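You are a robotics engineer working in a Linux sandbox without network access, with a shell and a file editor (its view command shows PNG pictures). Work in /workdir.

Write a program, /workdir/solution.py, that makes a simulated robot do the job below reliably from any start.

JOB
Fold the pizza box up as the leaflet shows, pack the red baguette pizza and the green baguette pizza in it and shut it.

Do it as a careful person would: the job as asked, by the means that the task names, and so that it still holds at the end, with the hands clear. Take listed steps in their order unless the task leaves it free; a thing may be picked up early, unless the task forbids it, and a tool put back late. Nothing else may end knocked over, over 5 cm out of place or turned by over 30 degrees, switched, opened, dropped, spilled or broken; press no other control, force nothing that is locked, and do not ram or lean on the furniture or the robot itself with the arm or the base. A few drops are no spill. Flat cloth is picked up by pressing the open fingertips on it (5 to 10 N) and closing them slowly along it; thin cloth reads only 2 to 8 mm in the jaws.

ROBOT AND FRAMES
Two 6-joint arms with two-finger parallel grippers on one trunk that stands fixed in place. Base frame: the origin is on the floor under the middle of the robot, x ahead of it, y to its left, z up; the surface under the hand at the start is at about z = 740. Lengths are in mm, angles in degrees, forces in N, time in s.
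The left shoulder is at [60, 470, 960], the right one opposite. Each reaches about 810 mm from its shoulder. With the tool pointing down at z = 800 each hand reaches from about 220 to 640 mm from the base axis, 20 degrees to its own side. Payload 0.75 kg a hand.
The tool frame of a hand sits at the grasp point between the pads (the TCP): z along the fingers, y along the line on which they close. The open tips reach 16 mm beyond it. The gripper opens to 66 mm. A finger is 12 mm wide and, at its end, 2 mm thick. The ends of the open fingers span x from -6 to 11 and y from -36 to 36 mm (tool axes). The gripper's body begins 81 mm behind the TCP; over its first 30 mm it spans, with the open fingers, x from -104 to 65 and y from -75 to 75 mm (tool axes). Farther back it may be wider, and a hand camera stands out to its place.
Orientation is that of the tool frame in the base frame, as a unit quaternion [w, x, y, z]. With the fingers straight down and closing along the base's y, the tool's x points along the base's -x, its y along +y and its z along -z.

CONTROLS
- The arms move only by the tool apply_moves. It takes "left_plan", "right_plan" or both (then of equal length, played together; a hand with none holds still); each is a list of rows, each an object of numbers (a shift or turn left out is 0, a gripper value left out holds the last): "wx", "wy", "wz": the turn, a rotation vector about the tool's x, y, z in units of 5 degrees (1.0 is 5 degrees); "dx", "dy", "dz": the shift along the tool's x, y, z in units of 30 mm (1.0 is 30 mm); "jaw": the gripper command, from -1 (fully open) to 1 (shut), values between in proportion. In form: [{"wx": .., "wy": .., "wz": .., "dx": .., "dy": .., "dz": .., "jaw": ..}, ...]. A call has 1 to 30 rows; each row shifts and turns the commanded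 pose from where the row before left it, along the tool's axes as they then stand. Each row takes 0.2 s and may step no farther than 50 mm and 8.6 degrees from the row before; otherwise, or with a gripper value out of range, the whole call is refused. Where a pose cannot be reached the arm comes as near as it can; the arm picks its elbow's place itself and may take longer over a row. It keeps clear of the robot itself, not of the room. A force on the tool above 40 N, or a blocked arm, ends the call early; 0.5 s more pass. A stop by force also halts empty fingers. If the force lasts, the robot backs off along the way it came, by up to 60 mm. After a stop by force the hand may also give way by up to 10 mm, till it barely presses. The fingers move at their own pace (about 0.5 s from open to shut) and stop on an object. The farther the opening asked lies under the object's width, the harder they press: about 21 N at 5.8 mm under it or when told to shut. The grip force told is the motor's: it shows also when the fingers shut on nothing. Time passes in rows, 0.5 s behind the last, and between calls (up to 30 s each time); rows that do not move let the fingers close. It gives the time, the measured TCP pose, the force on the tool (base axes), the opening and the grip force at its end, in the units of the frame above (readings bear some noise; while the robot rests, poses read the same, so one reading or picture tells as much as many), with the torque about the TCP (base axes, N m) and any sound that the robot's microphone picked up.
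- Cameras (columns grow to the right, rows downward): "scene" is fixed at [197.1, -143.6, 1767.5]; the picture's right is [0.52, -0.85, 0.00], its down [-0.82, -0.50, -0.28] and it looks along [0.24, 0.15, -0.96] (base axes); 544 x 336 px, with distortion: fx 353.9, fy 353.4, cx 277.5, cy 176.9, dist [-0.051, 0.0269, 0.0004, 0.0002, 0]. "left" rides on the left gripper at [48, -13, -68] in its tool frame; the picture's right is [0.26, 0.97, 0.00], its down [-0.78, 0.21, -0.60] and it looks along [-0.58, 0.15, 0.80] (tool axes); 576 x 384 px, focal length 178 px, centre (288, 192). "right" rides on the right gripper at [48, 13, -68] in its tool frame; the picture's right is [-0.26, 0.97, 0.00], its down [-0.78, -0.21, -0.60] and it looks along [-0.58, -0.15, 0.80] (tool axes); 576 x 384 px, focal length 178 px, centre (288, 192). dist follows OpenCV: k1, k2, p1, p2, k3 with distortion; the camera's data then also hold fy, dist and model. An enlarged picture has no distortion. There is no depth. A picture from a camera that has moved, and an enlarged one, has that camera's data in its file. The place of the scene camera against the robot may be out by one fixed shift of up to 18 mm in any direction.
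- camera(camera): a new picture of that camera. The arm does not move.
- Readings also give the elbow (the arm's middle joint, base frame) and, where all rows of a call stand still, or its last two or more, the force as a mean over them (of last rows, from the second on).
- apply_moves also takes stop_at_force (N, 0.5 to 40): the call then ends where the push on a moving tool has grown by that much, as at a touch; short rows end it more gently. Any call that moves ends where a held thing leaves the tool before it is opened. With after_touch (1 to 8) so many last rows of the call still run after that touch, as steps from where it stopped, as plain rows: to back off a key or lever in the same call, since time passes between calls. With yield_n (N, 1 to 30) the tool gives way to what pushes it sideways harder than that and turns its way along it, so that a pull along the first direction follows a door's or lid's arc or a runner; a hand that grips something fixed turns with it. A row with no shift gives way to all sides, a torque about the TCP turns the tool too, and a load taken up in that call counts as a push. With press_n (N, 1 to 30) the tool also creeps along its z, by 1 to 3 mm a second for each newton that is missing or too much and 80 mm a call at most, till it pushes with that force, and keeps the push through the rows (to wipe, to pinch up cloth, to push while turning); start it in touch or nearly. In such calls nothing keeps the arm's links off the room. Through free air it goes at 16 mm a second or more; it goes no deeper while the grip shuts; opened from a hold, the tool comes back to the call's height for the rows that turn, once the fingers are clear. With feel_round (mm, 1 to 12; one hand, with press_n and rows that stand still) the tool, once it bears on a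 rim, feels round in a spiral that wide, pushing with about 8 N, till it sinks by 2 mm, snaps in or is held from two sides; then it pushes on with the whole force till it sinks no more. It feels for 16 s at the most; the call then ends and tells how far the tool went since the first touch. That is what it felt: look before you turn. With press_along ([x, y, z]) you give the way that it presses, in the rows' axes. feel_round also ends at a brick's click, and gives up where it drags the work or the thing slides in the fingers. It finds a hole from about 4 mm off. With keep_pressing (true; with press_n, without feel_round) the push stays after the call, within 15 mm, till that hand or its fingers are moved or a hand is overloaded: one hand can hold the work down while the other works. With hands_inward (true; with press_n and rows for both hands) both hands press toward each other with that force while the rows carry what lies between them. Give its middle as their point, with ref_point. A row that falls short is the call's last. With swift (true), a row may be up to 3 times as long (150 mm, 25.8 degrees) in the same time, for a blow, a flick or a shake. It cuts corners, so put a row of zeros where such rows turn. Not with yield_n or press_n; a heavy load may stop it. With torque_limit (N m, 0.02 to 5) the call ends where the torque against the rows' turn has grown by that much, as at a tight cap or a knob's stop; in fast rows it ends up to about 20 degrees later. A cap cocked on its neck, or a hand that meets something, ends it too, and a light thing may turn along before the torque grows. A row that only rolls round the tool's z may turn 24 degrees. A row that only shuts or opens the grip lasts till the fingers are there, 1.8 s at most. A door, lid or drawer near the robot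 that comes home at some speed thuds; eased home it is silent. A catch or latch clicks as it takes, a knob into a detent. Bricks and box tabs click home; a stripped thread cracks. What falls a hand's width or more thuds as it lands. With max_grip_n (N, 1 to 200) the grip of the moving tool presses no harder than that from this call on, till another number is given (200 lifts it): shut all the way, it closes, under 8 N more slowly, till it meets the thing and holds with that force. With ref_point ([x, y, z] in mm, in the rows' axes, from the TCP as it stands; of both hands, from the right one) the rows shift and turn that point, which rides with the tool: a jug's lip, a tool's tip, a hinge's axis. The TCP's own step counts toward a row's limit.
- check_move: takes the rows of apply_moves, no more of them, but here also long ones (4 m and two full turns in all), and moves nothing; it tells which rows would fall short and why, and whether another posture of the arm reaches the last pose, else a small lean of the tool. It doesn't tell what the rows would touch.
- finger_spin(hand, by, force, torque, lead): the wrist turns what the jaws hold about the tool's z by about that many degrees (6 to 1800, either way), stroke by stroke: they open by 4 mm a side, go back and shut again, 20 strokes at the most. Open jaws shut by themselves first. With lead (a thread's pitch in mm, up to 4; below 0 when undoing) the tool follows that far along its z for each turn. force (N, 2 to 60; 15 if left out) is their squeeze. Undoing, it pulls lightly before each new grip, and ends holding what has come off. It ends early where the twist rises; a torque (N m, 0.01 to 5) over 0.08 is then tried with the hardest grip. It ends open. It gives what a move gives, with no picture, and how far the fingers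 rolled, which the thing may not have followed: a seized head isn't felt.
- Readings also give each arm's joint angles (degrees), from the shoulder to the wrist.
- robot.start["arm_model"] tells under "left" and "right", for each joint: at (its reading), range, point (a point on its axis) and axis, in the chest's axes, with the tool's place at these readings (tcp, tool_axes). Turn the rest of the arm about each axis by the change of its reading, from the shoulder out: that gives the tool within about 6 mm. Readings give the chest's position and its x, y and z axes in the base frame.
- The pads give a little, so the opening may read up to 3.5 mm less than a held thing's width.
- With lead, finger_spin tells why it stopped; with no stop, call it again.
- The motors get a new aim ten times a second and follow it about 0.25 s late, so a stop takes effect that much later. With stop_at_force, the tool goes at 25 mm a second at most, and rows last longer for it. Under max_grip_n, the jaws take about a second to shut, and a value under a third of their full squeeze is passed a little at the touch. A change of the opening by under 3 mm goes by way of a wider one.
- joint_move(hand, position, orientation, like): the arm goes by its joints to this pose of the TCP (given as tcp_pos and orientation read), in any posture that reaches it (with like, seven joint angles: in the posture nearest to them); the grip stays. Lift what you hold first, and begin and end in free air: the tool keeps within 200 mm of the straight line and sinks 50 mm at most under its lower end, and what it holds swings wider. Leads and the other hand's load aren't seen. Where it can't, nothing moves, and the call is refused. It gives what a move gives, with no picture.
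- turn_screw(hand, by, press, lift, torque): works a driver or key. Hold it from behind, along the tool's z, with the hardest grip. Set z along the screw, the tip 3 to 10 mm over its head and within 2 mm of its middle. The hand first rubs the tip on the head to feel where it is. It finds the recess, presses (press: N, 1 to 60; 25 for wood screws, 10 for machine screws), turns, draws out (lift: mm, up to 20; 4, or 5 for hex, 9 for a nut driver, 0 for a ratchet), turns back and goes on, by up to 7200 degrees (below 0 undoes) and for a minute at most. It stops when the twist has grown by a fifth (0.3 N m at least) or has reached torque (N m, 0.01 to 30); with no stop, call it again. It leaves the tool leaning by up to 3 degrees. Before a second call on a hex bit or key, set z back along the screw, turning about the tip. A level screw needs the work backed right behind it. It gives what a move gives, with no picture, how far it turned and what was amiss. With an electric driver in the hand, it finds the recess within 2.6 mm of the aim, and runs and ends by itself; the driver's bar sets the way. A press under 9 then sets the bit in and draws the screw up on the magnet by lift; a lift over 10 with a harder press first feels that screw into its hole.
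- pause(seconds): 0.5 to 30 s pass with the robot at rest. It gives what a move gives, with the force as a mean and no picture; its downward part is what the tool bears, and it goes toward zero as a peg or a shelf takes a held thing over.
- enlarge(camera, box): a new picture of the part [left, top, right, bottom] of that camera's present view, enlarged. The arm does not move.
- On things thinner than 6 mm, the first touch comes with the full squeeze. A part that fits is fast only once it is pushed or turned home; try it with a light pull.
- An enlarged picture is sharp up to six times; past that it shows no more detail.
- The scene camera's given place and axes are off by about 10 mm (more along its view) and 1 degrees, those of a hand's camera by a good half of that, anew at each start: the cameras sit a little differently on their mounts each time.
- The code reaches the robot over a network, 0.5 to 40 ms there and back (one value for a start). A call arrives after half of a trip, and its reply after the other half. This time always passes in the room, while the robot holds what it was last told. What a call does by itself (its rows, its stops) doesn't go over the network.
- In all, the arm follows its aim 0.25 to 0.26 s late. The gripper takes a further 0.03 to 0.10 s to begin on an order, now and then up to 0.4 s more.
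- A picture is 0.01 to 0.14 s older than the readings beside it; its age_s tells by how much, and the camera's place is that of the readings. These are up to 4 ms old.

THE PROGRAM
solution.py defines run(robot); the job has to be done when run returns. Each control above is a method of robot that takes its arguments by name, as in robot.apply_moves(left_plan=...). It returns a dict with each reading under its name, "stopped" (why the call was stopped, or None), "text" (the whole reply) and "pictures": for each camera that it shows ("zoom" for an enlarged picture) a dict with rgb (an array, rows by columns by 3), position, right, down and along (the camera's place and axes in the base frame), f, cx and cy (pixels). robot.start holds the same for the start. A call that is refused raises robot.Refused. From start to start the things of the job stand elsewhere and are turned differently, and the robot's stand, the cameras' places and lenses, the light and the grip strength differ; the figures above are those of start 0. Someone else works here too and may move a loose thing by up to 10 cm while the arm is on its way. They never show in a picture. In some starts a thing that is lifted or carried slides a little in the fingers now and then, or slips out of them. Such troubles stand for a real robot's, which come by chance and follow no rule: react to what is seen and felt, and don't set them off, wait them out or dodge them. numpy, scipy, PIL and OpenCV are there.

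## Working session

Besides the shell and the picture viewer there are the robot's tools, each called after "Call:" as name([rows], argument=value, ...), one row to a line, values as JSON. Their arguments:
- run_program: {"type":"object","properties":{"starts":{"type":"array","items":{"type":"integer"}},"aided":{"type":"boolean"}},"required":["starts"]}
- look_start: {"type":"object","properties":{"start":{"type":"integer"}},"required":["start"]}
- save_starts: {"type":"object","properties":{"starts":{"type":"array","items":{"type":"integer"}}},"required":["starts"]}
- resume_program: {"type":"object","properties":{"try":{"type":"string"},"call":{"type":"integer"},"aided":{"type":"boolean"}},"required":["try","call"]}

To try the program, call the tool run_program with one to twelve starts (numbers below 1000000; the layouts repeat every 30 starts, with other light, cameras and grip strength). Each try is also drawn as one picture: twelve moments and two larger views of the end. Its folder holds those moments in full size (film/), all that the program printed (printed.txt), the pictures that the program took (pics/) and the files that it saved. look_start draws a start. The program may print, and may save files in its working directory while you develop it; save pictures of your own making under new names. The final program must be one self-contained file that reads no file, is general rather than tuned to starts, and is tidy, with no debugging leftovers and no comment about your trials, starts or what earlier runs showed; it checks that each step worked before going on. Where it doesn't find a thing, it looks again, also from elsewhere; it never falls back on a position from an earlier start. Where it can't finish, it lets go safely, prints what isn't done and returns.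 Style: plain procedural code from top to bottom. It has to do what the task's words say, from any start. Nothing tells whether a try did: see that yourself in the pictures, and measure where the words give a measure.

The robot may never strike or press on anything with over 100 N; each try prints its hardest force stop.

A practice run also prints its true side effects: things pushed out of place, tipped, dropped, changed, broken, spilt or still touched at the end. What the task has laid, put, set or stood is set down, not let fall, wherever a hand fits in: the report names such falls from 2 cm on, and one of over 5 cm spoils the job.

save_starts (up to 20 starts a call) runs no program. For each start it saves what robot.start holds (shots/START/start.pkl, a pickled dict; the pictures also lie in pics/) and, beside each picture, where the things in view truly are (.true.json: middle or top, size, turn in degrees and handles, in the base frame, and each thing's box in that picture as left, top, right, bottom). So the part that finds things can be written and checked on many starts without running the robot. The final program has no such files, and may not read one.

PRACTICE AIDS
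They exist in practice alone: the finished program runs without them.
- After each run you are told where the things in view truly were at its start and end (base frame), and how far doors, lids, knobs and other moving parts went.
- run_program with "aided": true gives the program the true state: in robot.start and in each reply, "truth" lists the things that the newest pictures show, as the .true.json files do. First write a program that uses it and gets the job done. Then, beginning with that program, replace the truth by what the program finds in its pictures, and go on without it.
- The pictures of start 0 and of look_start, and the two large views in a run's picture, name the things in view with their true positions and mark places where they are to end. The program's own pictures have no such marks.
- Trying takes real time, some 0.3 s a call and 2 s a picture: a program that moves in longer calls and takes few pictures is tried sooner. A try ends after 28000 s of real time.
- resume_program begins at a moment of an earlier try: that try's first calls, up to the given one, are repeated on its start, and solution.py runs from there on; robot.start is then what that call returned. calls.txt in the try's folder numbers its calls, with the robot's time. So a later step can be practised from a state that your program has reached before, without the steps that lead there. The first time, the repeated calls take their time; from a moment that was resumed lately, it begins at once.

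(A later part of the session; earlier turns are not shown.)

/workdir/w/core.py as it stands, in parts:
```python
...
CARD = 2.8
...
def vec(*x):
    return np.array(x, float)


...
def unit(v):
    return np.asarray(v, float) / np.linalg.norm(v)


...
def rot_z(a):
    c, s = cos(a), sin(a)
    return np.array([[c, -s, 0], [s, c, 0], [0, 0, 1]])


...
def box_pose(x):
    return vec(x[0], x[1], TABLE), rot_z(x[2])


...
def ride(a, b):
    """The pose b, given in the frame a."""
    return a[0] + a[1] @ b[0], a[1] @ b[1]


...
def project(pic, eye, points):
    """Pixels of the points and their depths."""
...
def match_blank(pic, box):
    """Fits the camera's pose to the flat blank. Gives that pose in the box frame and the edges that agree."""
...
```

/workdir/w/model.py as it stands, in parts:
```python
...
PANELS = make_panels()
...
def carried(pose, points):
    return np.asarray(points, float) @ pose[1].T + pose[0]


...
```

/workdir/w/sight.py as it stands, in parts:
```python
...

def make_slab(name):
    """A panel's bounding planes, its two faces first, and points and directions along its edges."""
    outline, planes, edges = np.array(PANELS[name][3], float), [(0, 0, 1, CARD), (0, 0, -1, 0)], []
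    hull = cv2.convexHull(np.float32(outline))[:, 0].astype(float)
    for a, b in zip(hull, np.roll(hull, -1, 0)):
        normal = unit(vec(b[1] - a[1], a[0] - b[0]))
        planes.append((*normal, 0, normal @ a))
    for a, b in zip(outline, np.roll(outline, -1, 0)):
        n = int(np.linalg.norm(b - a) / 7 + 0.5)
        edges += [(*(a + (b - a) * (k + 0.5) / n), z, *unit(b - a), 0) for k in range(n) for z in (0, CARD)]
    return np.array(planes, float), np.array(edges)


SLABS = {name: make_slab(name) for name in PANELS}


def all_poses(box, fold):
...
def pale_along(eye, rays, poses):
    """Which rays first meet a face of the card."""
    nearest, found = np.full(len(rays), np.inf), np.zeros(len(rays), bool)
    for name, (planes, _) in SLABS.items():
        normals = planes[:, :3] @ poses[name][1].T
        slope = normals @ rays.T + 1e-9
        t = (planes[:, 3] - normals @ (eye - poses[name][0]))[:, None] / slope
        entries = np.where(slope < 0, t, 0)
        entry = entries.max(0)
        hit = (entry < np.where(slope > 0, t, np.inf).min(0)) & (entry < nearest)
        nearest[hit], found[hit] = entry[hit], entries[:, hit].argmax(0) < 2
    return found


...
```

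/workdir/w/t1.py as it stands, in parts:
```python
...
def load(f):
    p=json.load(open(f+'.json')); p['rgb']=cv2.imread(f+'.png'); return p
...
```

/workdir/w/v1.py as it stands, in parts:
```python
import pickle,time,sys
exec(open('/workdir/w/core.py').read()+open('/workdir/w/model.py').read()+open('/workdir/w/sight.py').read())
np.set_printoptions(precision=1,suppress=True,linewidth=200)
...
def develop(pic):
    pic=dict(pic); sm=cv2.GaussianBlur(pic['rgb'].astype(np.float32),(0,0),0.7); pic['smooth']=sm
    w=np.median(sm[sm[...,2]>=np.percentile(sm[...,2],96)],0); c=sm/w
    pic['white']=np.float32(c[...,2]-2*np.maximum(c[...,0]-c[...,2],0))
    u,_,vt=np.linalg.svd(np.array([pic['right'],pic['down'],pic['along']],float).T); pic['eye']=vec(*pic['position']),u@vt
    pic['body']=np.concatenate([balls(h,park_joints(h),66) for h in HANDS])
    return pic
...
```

View /workdir/w/t.png

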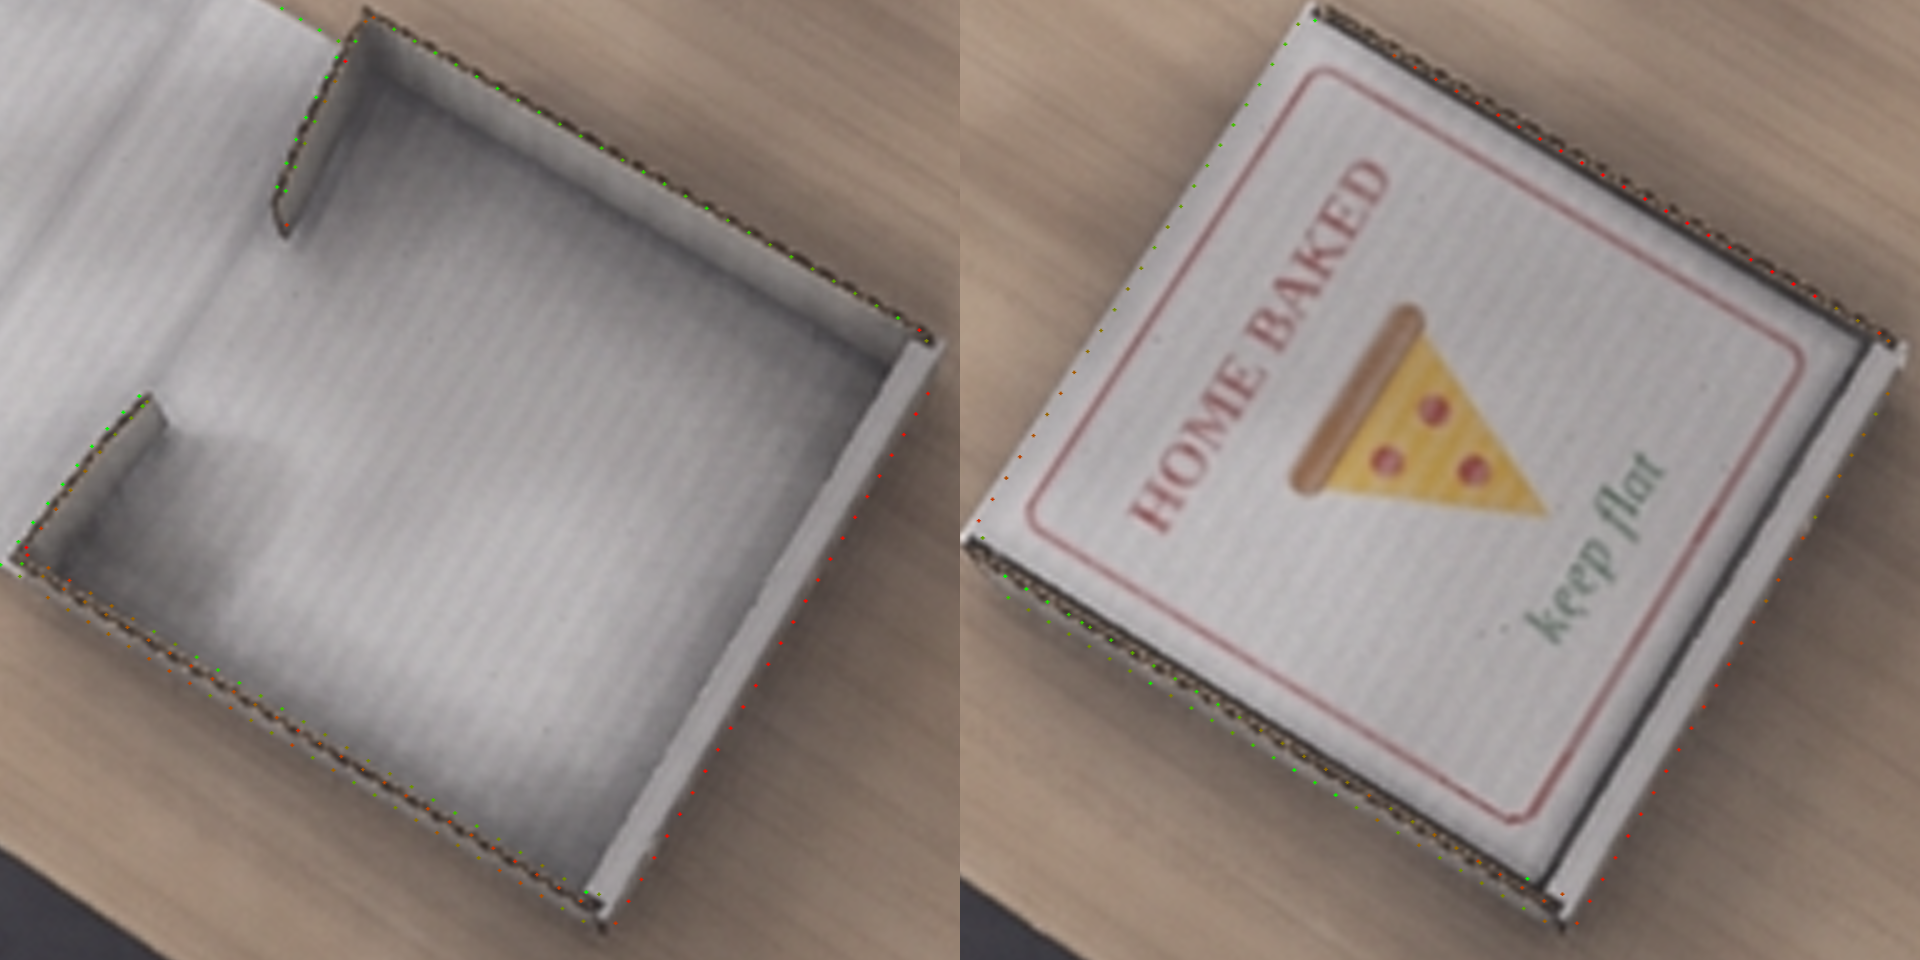

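```bash
cd /workdir; python3 - <<'E'
s=open('w/sight.py').read()
a=s.index('def make_slab'); b=s.index('SLABS =')
s=s[:a]+'''def make_slab(name):
    """A panel's bounding planes, how squarely each must be seen to look pale, and points and directions on its edges."""
    outline, planes, edges = np.array(PANELS[name][3], float), [(0, 0, 1, CARD, 0), (0, 0, -1, 0, 0.17)], []
    creases = [PANELS[n][1:3] for n in PANELS if name in (n, PANELS[n][0]) and n != 'base']
    hull = cv2.convexHull(np.float32(outline))[:, 0].astype(float)
    for a, b in zip(hull, np.roll(hull, -1, 0)):
        normal = unit(vec(b[1] - a[1], a[0] - b[0]))
        cut = all(abs(((a + b) / 2 - point) @ out) > 1 for point, out in creases)
        planes.append((*normal, 0, normal @ a, 2 * cut))
    for a, b in zip(outline, np.roll(outline, -1, 0)):
        n = int(np.linalg.norm(b - a) / 7 + 0.5)
        edges += [(*(a + (b - a) * (k + 0.5) / n), z, *unit(b - a), 0) for k in range(n) for z in (0, CARD)]
    return np.array(planes, float), np.array(edges)


'''+s[b:]
s=s.replace('''    nearest, found = np.full(len(rays), np.inf), np.zeros(len(rays), bool)
''','''    nearest, found = np.full(len(rays), np.inf), np.zeros(len(rays), bool)
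    rays = rays / np.linalg.norm(rays, axis=1)[:, None]
''')
s=s.replace('''        hit = (entry < np.where(slope > 0, t, np.inf).min(0)) & (entry < nearest)
        nearest[hit], found[hit] = entry[hit], entries[:, hit].argmax(0) < 2
''','''        hit = np.flatnonzero((entry < np.where(slope > 0, t, np.inf).min(0)) & (entry < nearest))
        face = entries[:, hit].argmax(0)
        nearest[hit], found[hit] = entry[hit], -slope[face, hit] > planes[face, 4]
''')
open('w/sight.py','w').write(s)
E
python3 w/v1.py | awk 'NR%6==0 || NR>44'
```

```text
11 [ 0.   0.  -0.5] 419 0.96  | low [] 0.09
21 [ 0.9  0.1 -0.5] 341 0.96  | low [] 0.09
27 [0.8 0.3 0.3] 322 0.94  | low [] 0.08
33 [0.5 0.5 0.1] 337 0.87  | low ['nfe', 'ffe'] 0.08
39 [ 0.   0.8 -0.1] 338 0.88  | low ['nfe', 'ffe'] 0.07
45 [ 0.6  0.8 -0.5] 317 0.86  | low ['nfe', 'ffe'] 0.07
51 [0.9 0.3 0.3] 334 0.87 I14-2 | low ['ffe'] 0.10
54 [ 0.1  0.4 -0.1] 279 0.89  | low ['F'] 0.11
55 [0.3 0.1 0.2] 304 0.89 F52+2 | low [] 0.11
56 [0.8 0.7 0. ] 277 0.90  | low [] 0.10
57 [0.3 0.4 0.4] 281 0.90  | low [] 0.10
58 [ 0.7  0.3 -0.3] 272 0.89  | low [] 0.11
59 [ 0.7  0.3 -0.3] 277 0.90  | low [] 0.11
60 [ 0.2 -0.2  0.2] 279 0.91  | low [] 0.11
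61 [ 0.3 -0.2  0.2] 273 0.91  | low [] 0.10
62 [ 0.9 -0.4  0.3] 262 0.91 fw36+2 | low [] 0.09
63 [0.9 0.1 0. ] 275 0.92  | low [] 0.10
64 [ 0.6 -0.4  0.2] 254 0.91  | low [] 0.10
65 [ 0.9  0.1 -0.5] 243 0.90  | low [] 0.12
66 [ 0.6 -0.4 -0.1] 244 0.91  | low [] 0.18
67 [-0.1  0.2 -0.1] 235 0.91  | low [] 0.17
68 [ 0.2 -0.3 -0.2] 257 0.92  | low [] 0.18
69 [0.7 0.3 0. ] 223 0.90  | low [] 0.20
70 [ 0.2 -0.6 -0.3] 230 0.89  | low [] 0.17
71 [-0.9 -1.   0.2] 244 0.86  | low [] 0.22
72 [-0.2 -0.8  0.1] 267 0.87  | low [] 0.21
73 [-0.3  0.1 -0.2] 246 0.91  | low ['lid'] 0.19
74 [-1.2 -1.  -0.5] 145 0.88 fs89+2 | low [] 0.16
75 [-0.3 -0.7 -0.5] 153 0.98 fs90+4 | low [] 0.18
76 [-0.3 -0.  -0.2] 248 0.90  | low ['lid'] 0.19
77 [ 0.  -0.9 -0.2] 250 0.89  | low ['lid'] 0.12
78 [ 0.1 -0.2 -0.1] 224 0.79  | low ['lid', 'nbe'] 0.10
79 [-0.3 -1.6 -0.6] 169 0.82 ns90+2 fs90+3 B89-3 lid94-3 flap86+2 | low ['fs', 'fw'] 0.12
```

```bash
cd /workdir; python3 - <<'E'
import pickle,cv2,numpy as np,glob
print(sorted(glob.glob('runs/081_start22/pics/*'))[:12])
d=pickle.load(open('w/data22.pkl','rb'))
im=d[78]['pic']['rgb']; sm=cv2.GaussianBlur(im.astype(np.float32),(0,0),.7); w=np.median(sm[sm[...,2]>=np.percentile(sm[...,2],96)],0); print(w)
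c=sm/w; L=np.log(c+.02)
a=L[...,0]-L[...,1]; b=L[...,0]-L[...,2]
def show(x,lo,hi): return cv2.applyColorMap(np.uint8(np.clip((x-lo)/(hi-lo),0,1)*255),cv2.COLORMAP_JET)
o=[np.hstack([im[...,::-1],show(a,-.4,1.),show(b,-.2,1.2)])]
for s in (0,13,23):
    im=pickle.load(open(f'shots/{s}/start.pkl','rb'))['pictures']['scene']['rgb']; sm=cv2.GaussianBlur(im.astype(np.float32),(0,0),.7); w=np.median(sm[sm[...,2]>=np.percentile(sm[...,2],96)],0); print(w)
    L=np.log(sm/w+.02); o.append(np.hstack([im[...,::-1],show(L[...,0]-L[...,1],-.4,1.),show(L[...,0]-L[...,2],-.2,1.2)]))
cv2.imwrite('w/t.png',np.vstack(o))
E
```

```text
['runs/081_start22/pics/659_zoom.json', 'runs/081_start22/pics/659_zoom.png', 'runs/081_start22/pics/674_zoom.json', 'runs/081_start22/pics/674_zoom.png', 'runs/081_start22/pics/689_zoom.json', 'runs/081_start22/pics/689_zoom.png', 'runs/081_start22/pics/722_zoom.json', 'runs/081_start22/pics/722_zoom.png']
[186.76332 174.83803 158.7885 ]
[203.72824 189.05988 185.33759]
[197.90454 184.67741 179.88255]
[216.93152 209.08636 198.33864]
```

View /workdir/w/t.png

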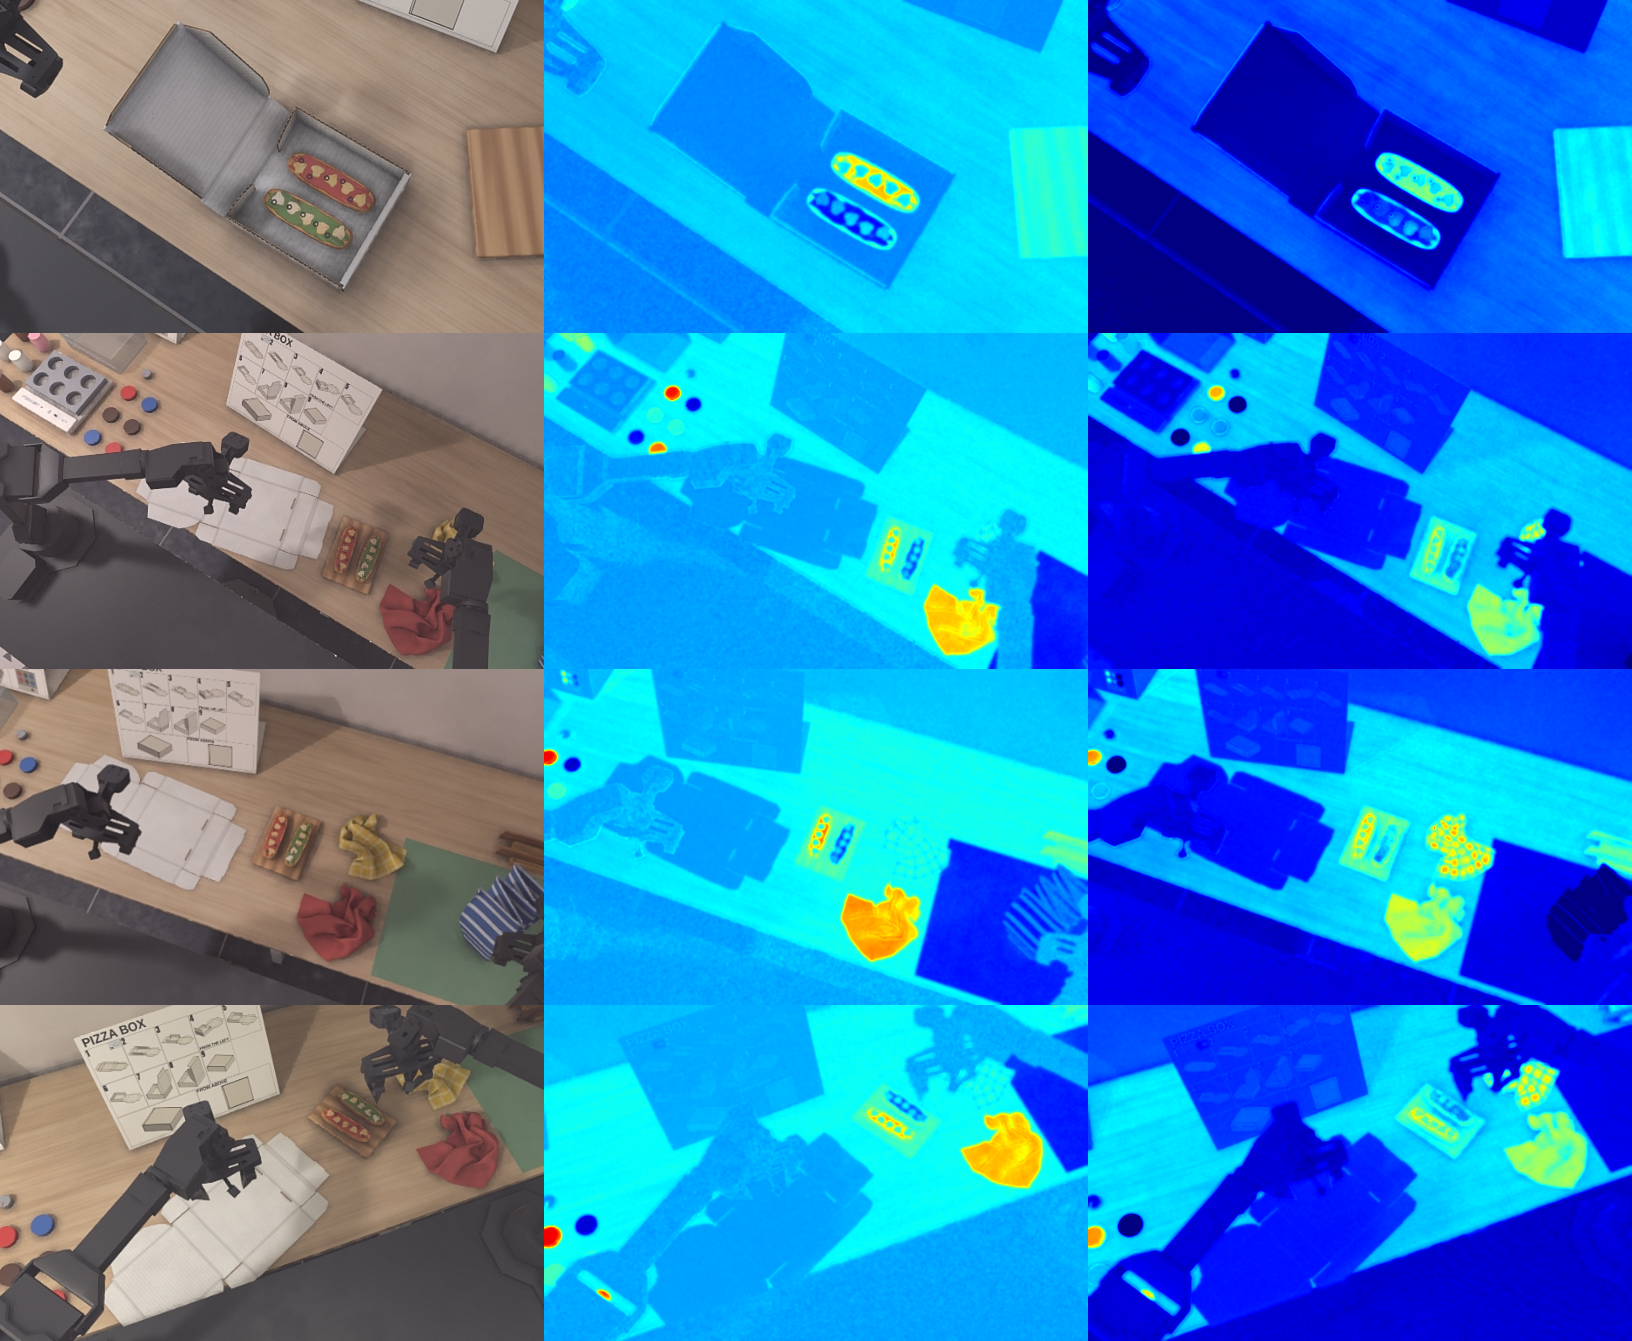

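```bash
cd /workdir; cat > /tmp/v3.py <<'E'
__name__='x'
exec(open('/workdir/w/v1.py').read())
import json,glob
ims=[]
for s in range(30):
    st=pickle.load(open(f'shots/{s}/start.pkl','rb')); pic=develop(st['pictures']['right'])
    t=json.load(open(f'shots/{s}/pics/000_right.true.json')); t=t['things'] if isinstance(t,dict) else t
    for x in t:
        if 'baguette' in x['name']:
            c=vec(*x['centre']); c[2]+=7
            a,b=np.meshgrid(np.arange(-50,50,.6),np.arange(-100,100,.6))
            P=c+np.c_[a.ravel(),b.ravel(),0*a.ravel()]@rot_z(x['yaw']).T
            uv,dp=project(pic,pic['eye'],P); uv=np.float32(uv.reshape(*a.shape,2))
            if dp.mean()<290 and uv.min()>0 and uv[...,1].max()<384: ims.append(cv2.remap(pic['rgb'],uv[...,0],uv[...,1],cv2.INTER_CUBIC)[...,::-1])
d=pickle.load(open('w/data22.pkl','rb'))
p0=develop(d[0]['pic']); B0=box_pose((379.42,92.844,1.066)); eye,m=match_blank(p0,B0); eye=ride(B0,eye)
pic=develop(d[78]['pic']); B=box_pose(d[78]['box']+(-2.3,-3,-.5))
for u in (-32,32):
    P=carried(B,np.c_[a.ravel()+u,b.ravel()-2,0*a.ravel()+19]); uv=np.float32(project(pic,eye,P)[0].reshape(*a.shape,2))
    ims.insert(0,cv2.remap(pic['rgb'],uv[...,0],uv[...,1],cv2.INTER_CUBIC)[...,::-1])
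print(len(ims)); ims=[np.ascontiguousarray(i) for i in ims[:11]]
for i in ims:
    cv2.rectangle(i,(int(28.5/.6),int(29/.6)),(int(71.5/.6),int(171/.6)),(255,255,0),1)
cv2.imwrite('w/t.png',np.hstack(ims))
print([np.median(o['pic']['rgb'][:30,300:340].reshape(-1,3),0) for o in d[::12]])
print([np.percentile(o['pic']['rgb'][...,2],98) for o in d[::6]], np.percentile(pickle.load(open(f'shots/22/start.pkl','rb'))['pictures']['scene']['rgb'][...,2],99))
E
python3 /tmp/v3.py
```

```text
7
[array([157., 135., 118.]), array([156., 134., 118.]), array([142., 123., 110.]), array([164., 142., 124.]), array([168., 145., 127.]), array([158., 137., 120.]), array([167., 145., 127.])]
[np.float64(187.0), np.float64(188.0), np.float64(186.0), np.float64(186.0), np.float64(185.0), np.float64(193.0), np.float64(194.0), np.float64(198.0), np.float64(198.0), np.float64(197.0), np.float64(194.0), np.float64(193.0), np.float64(174.0), np.float64(162.0)] 204.0
```

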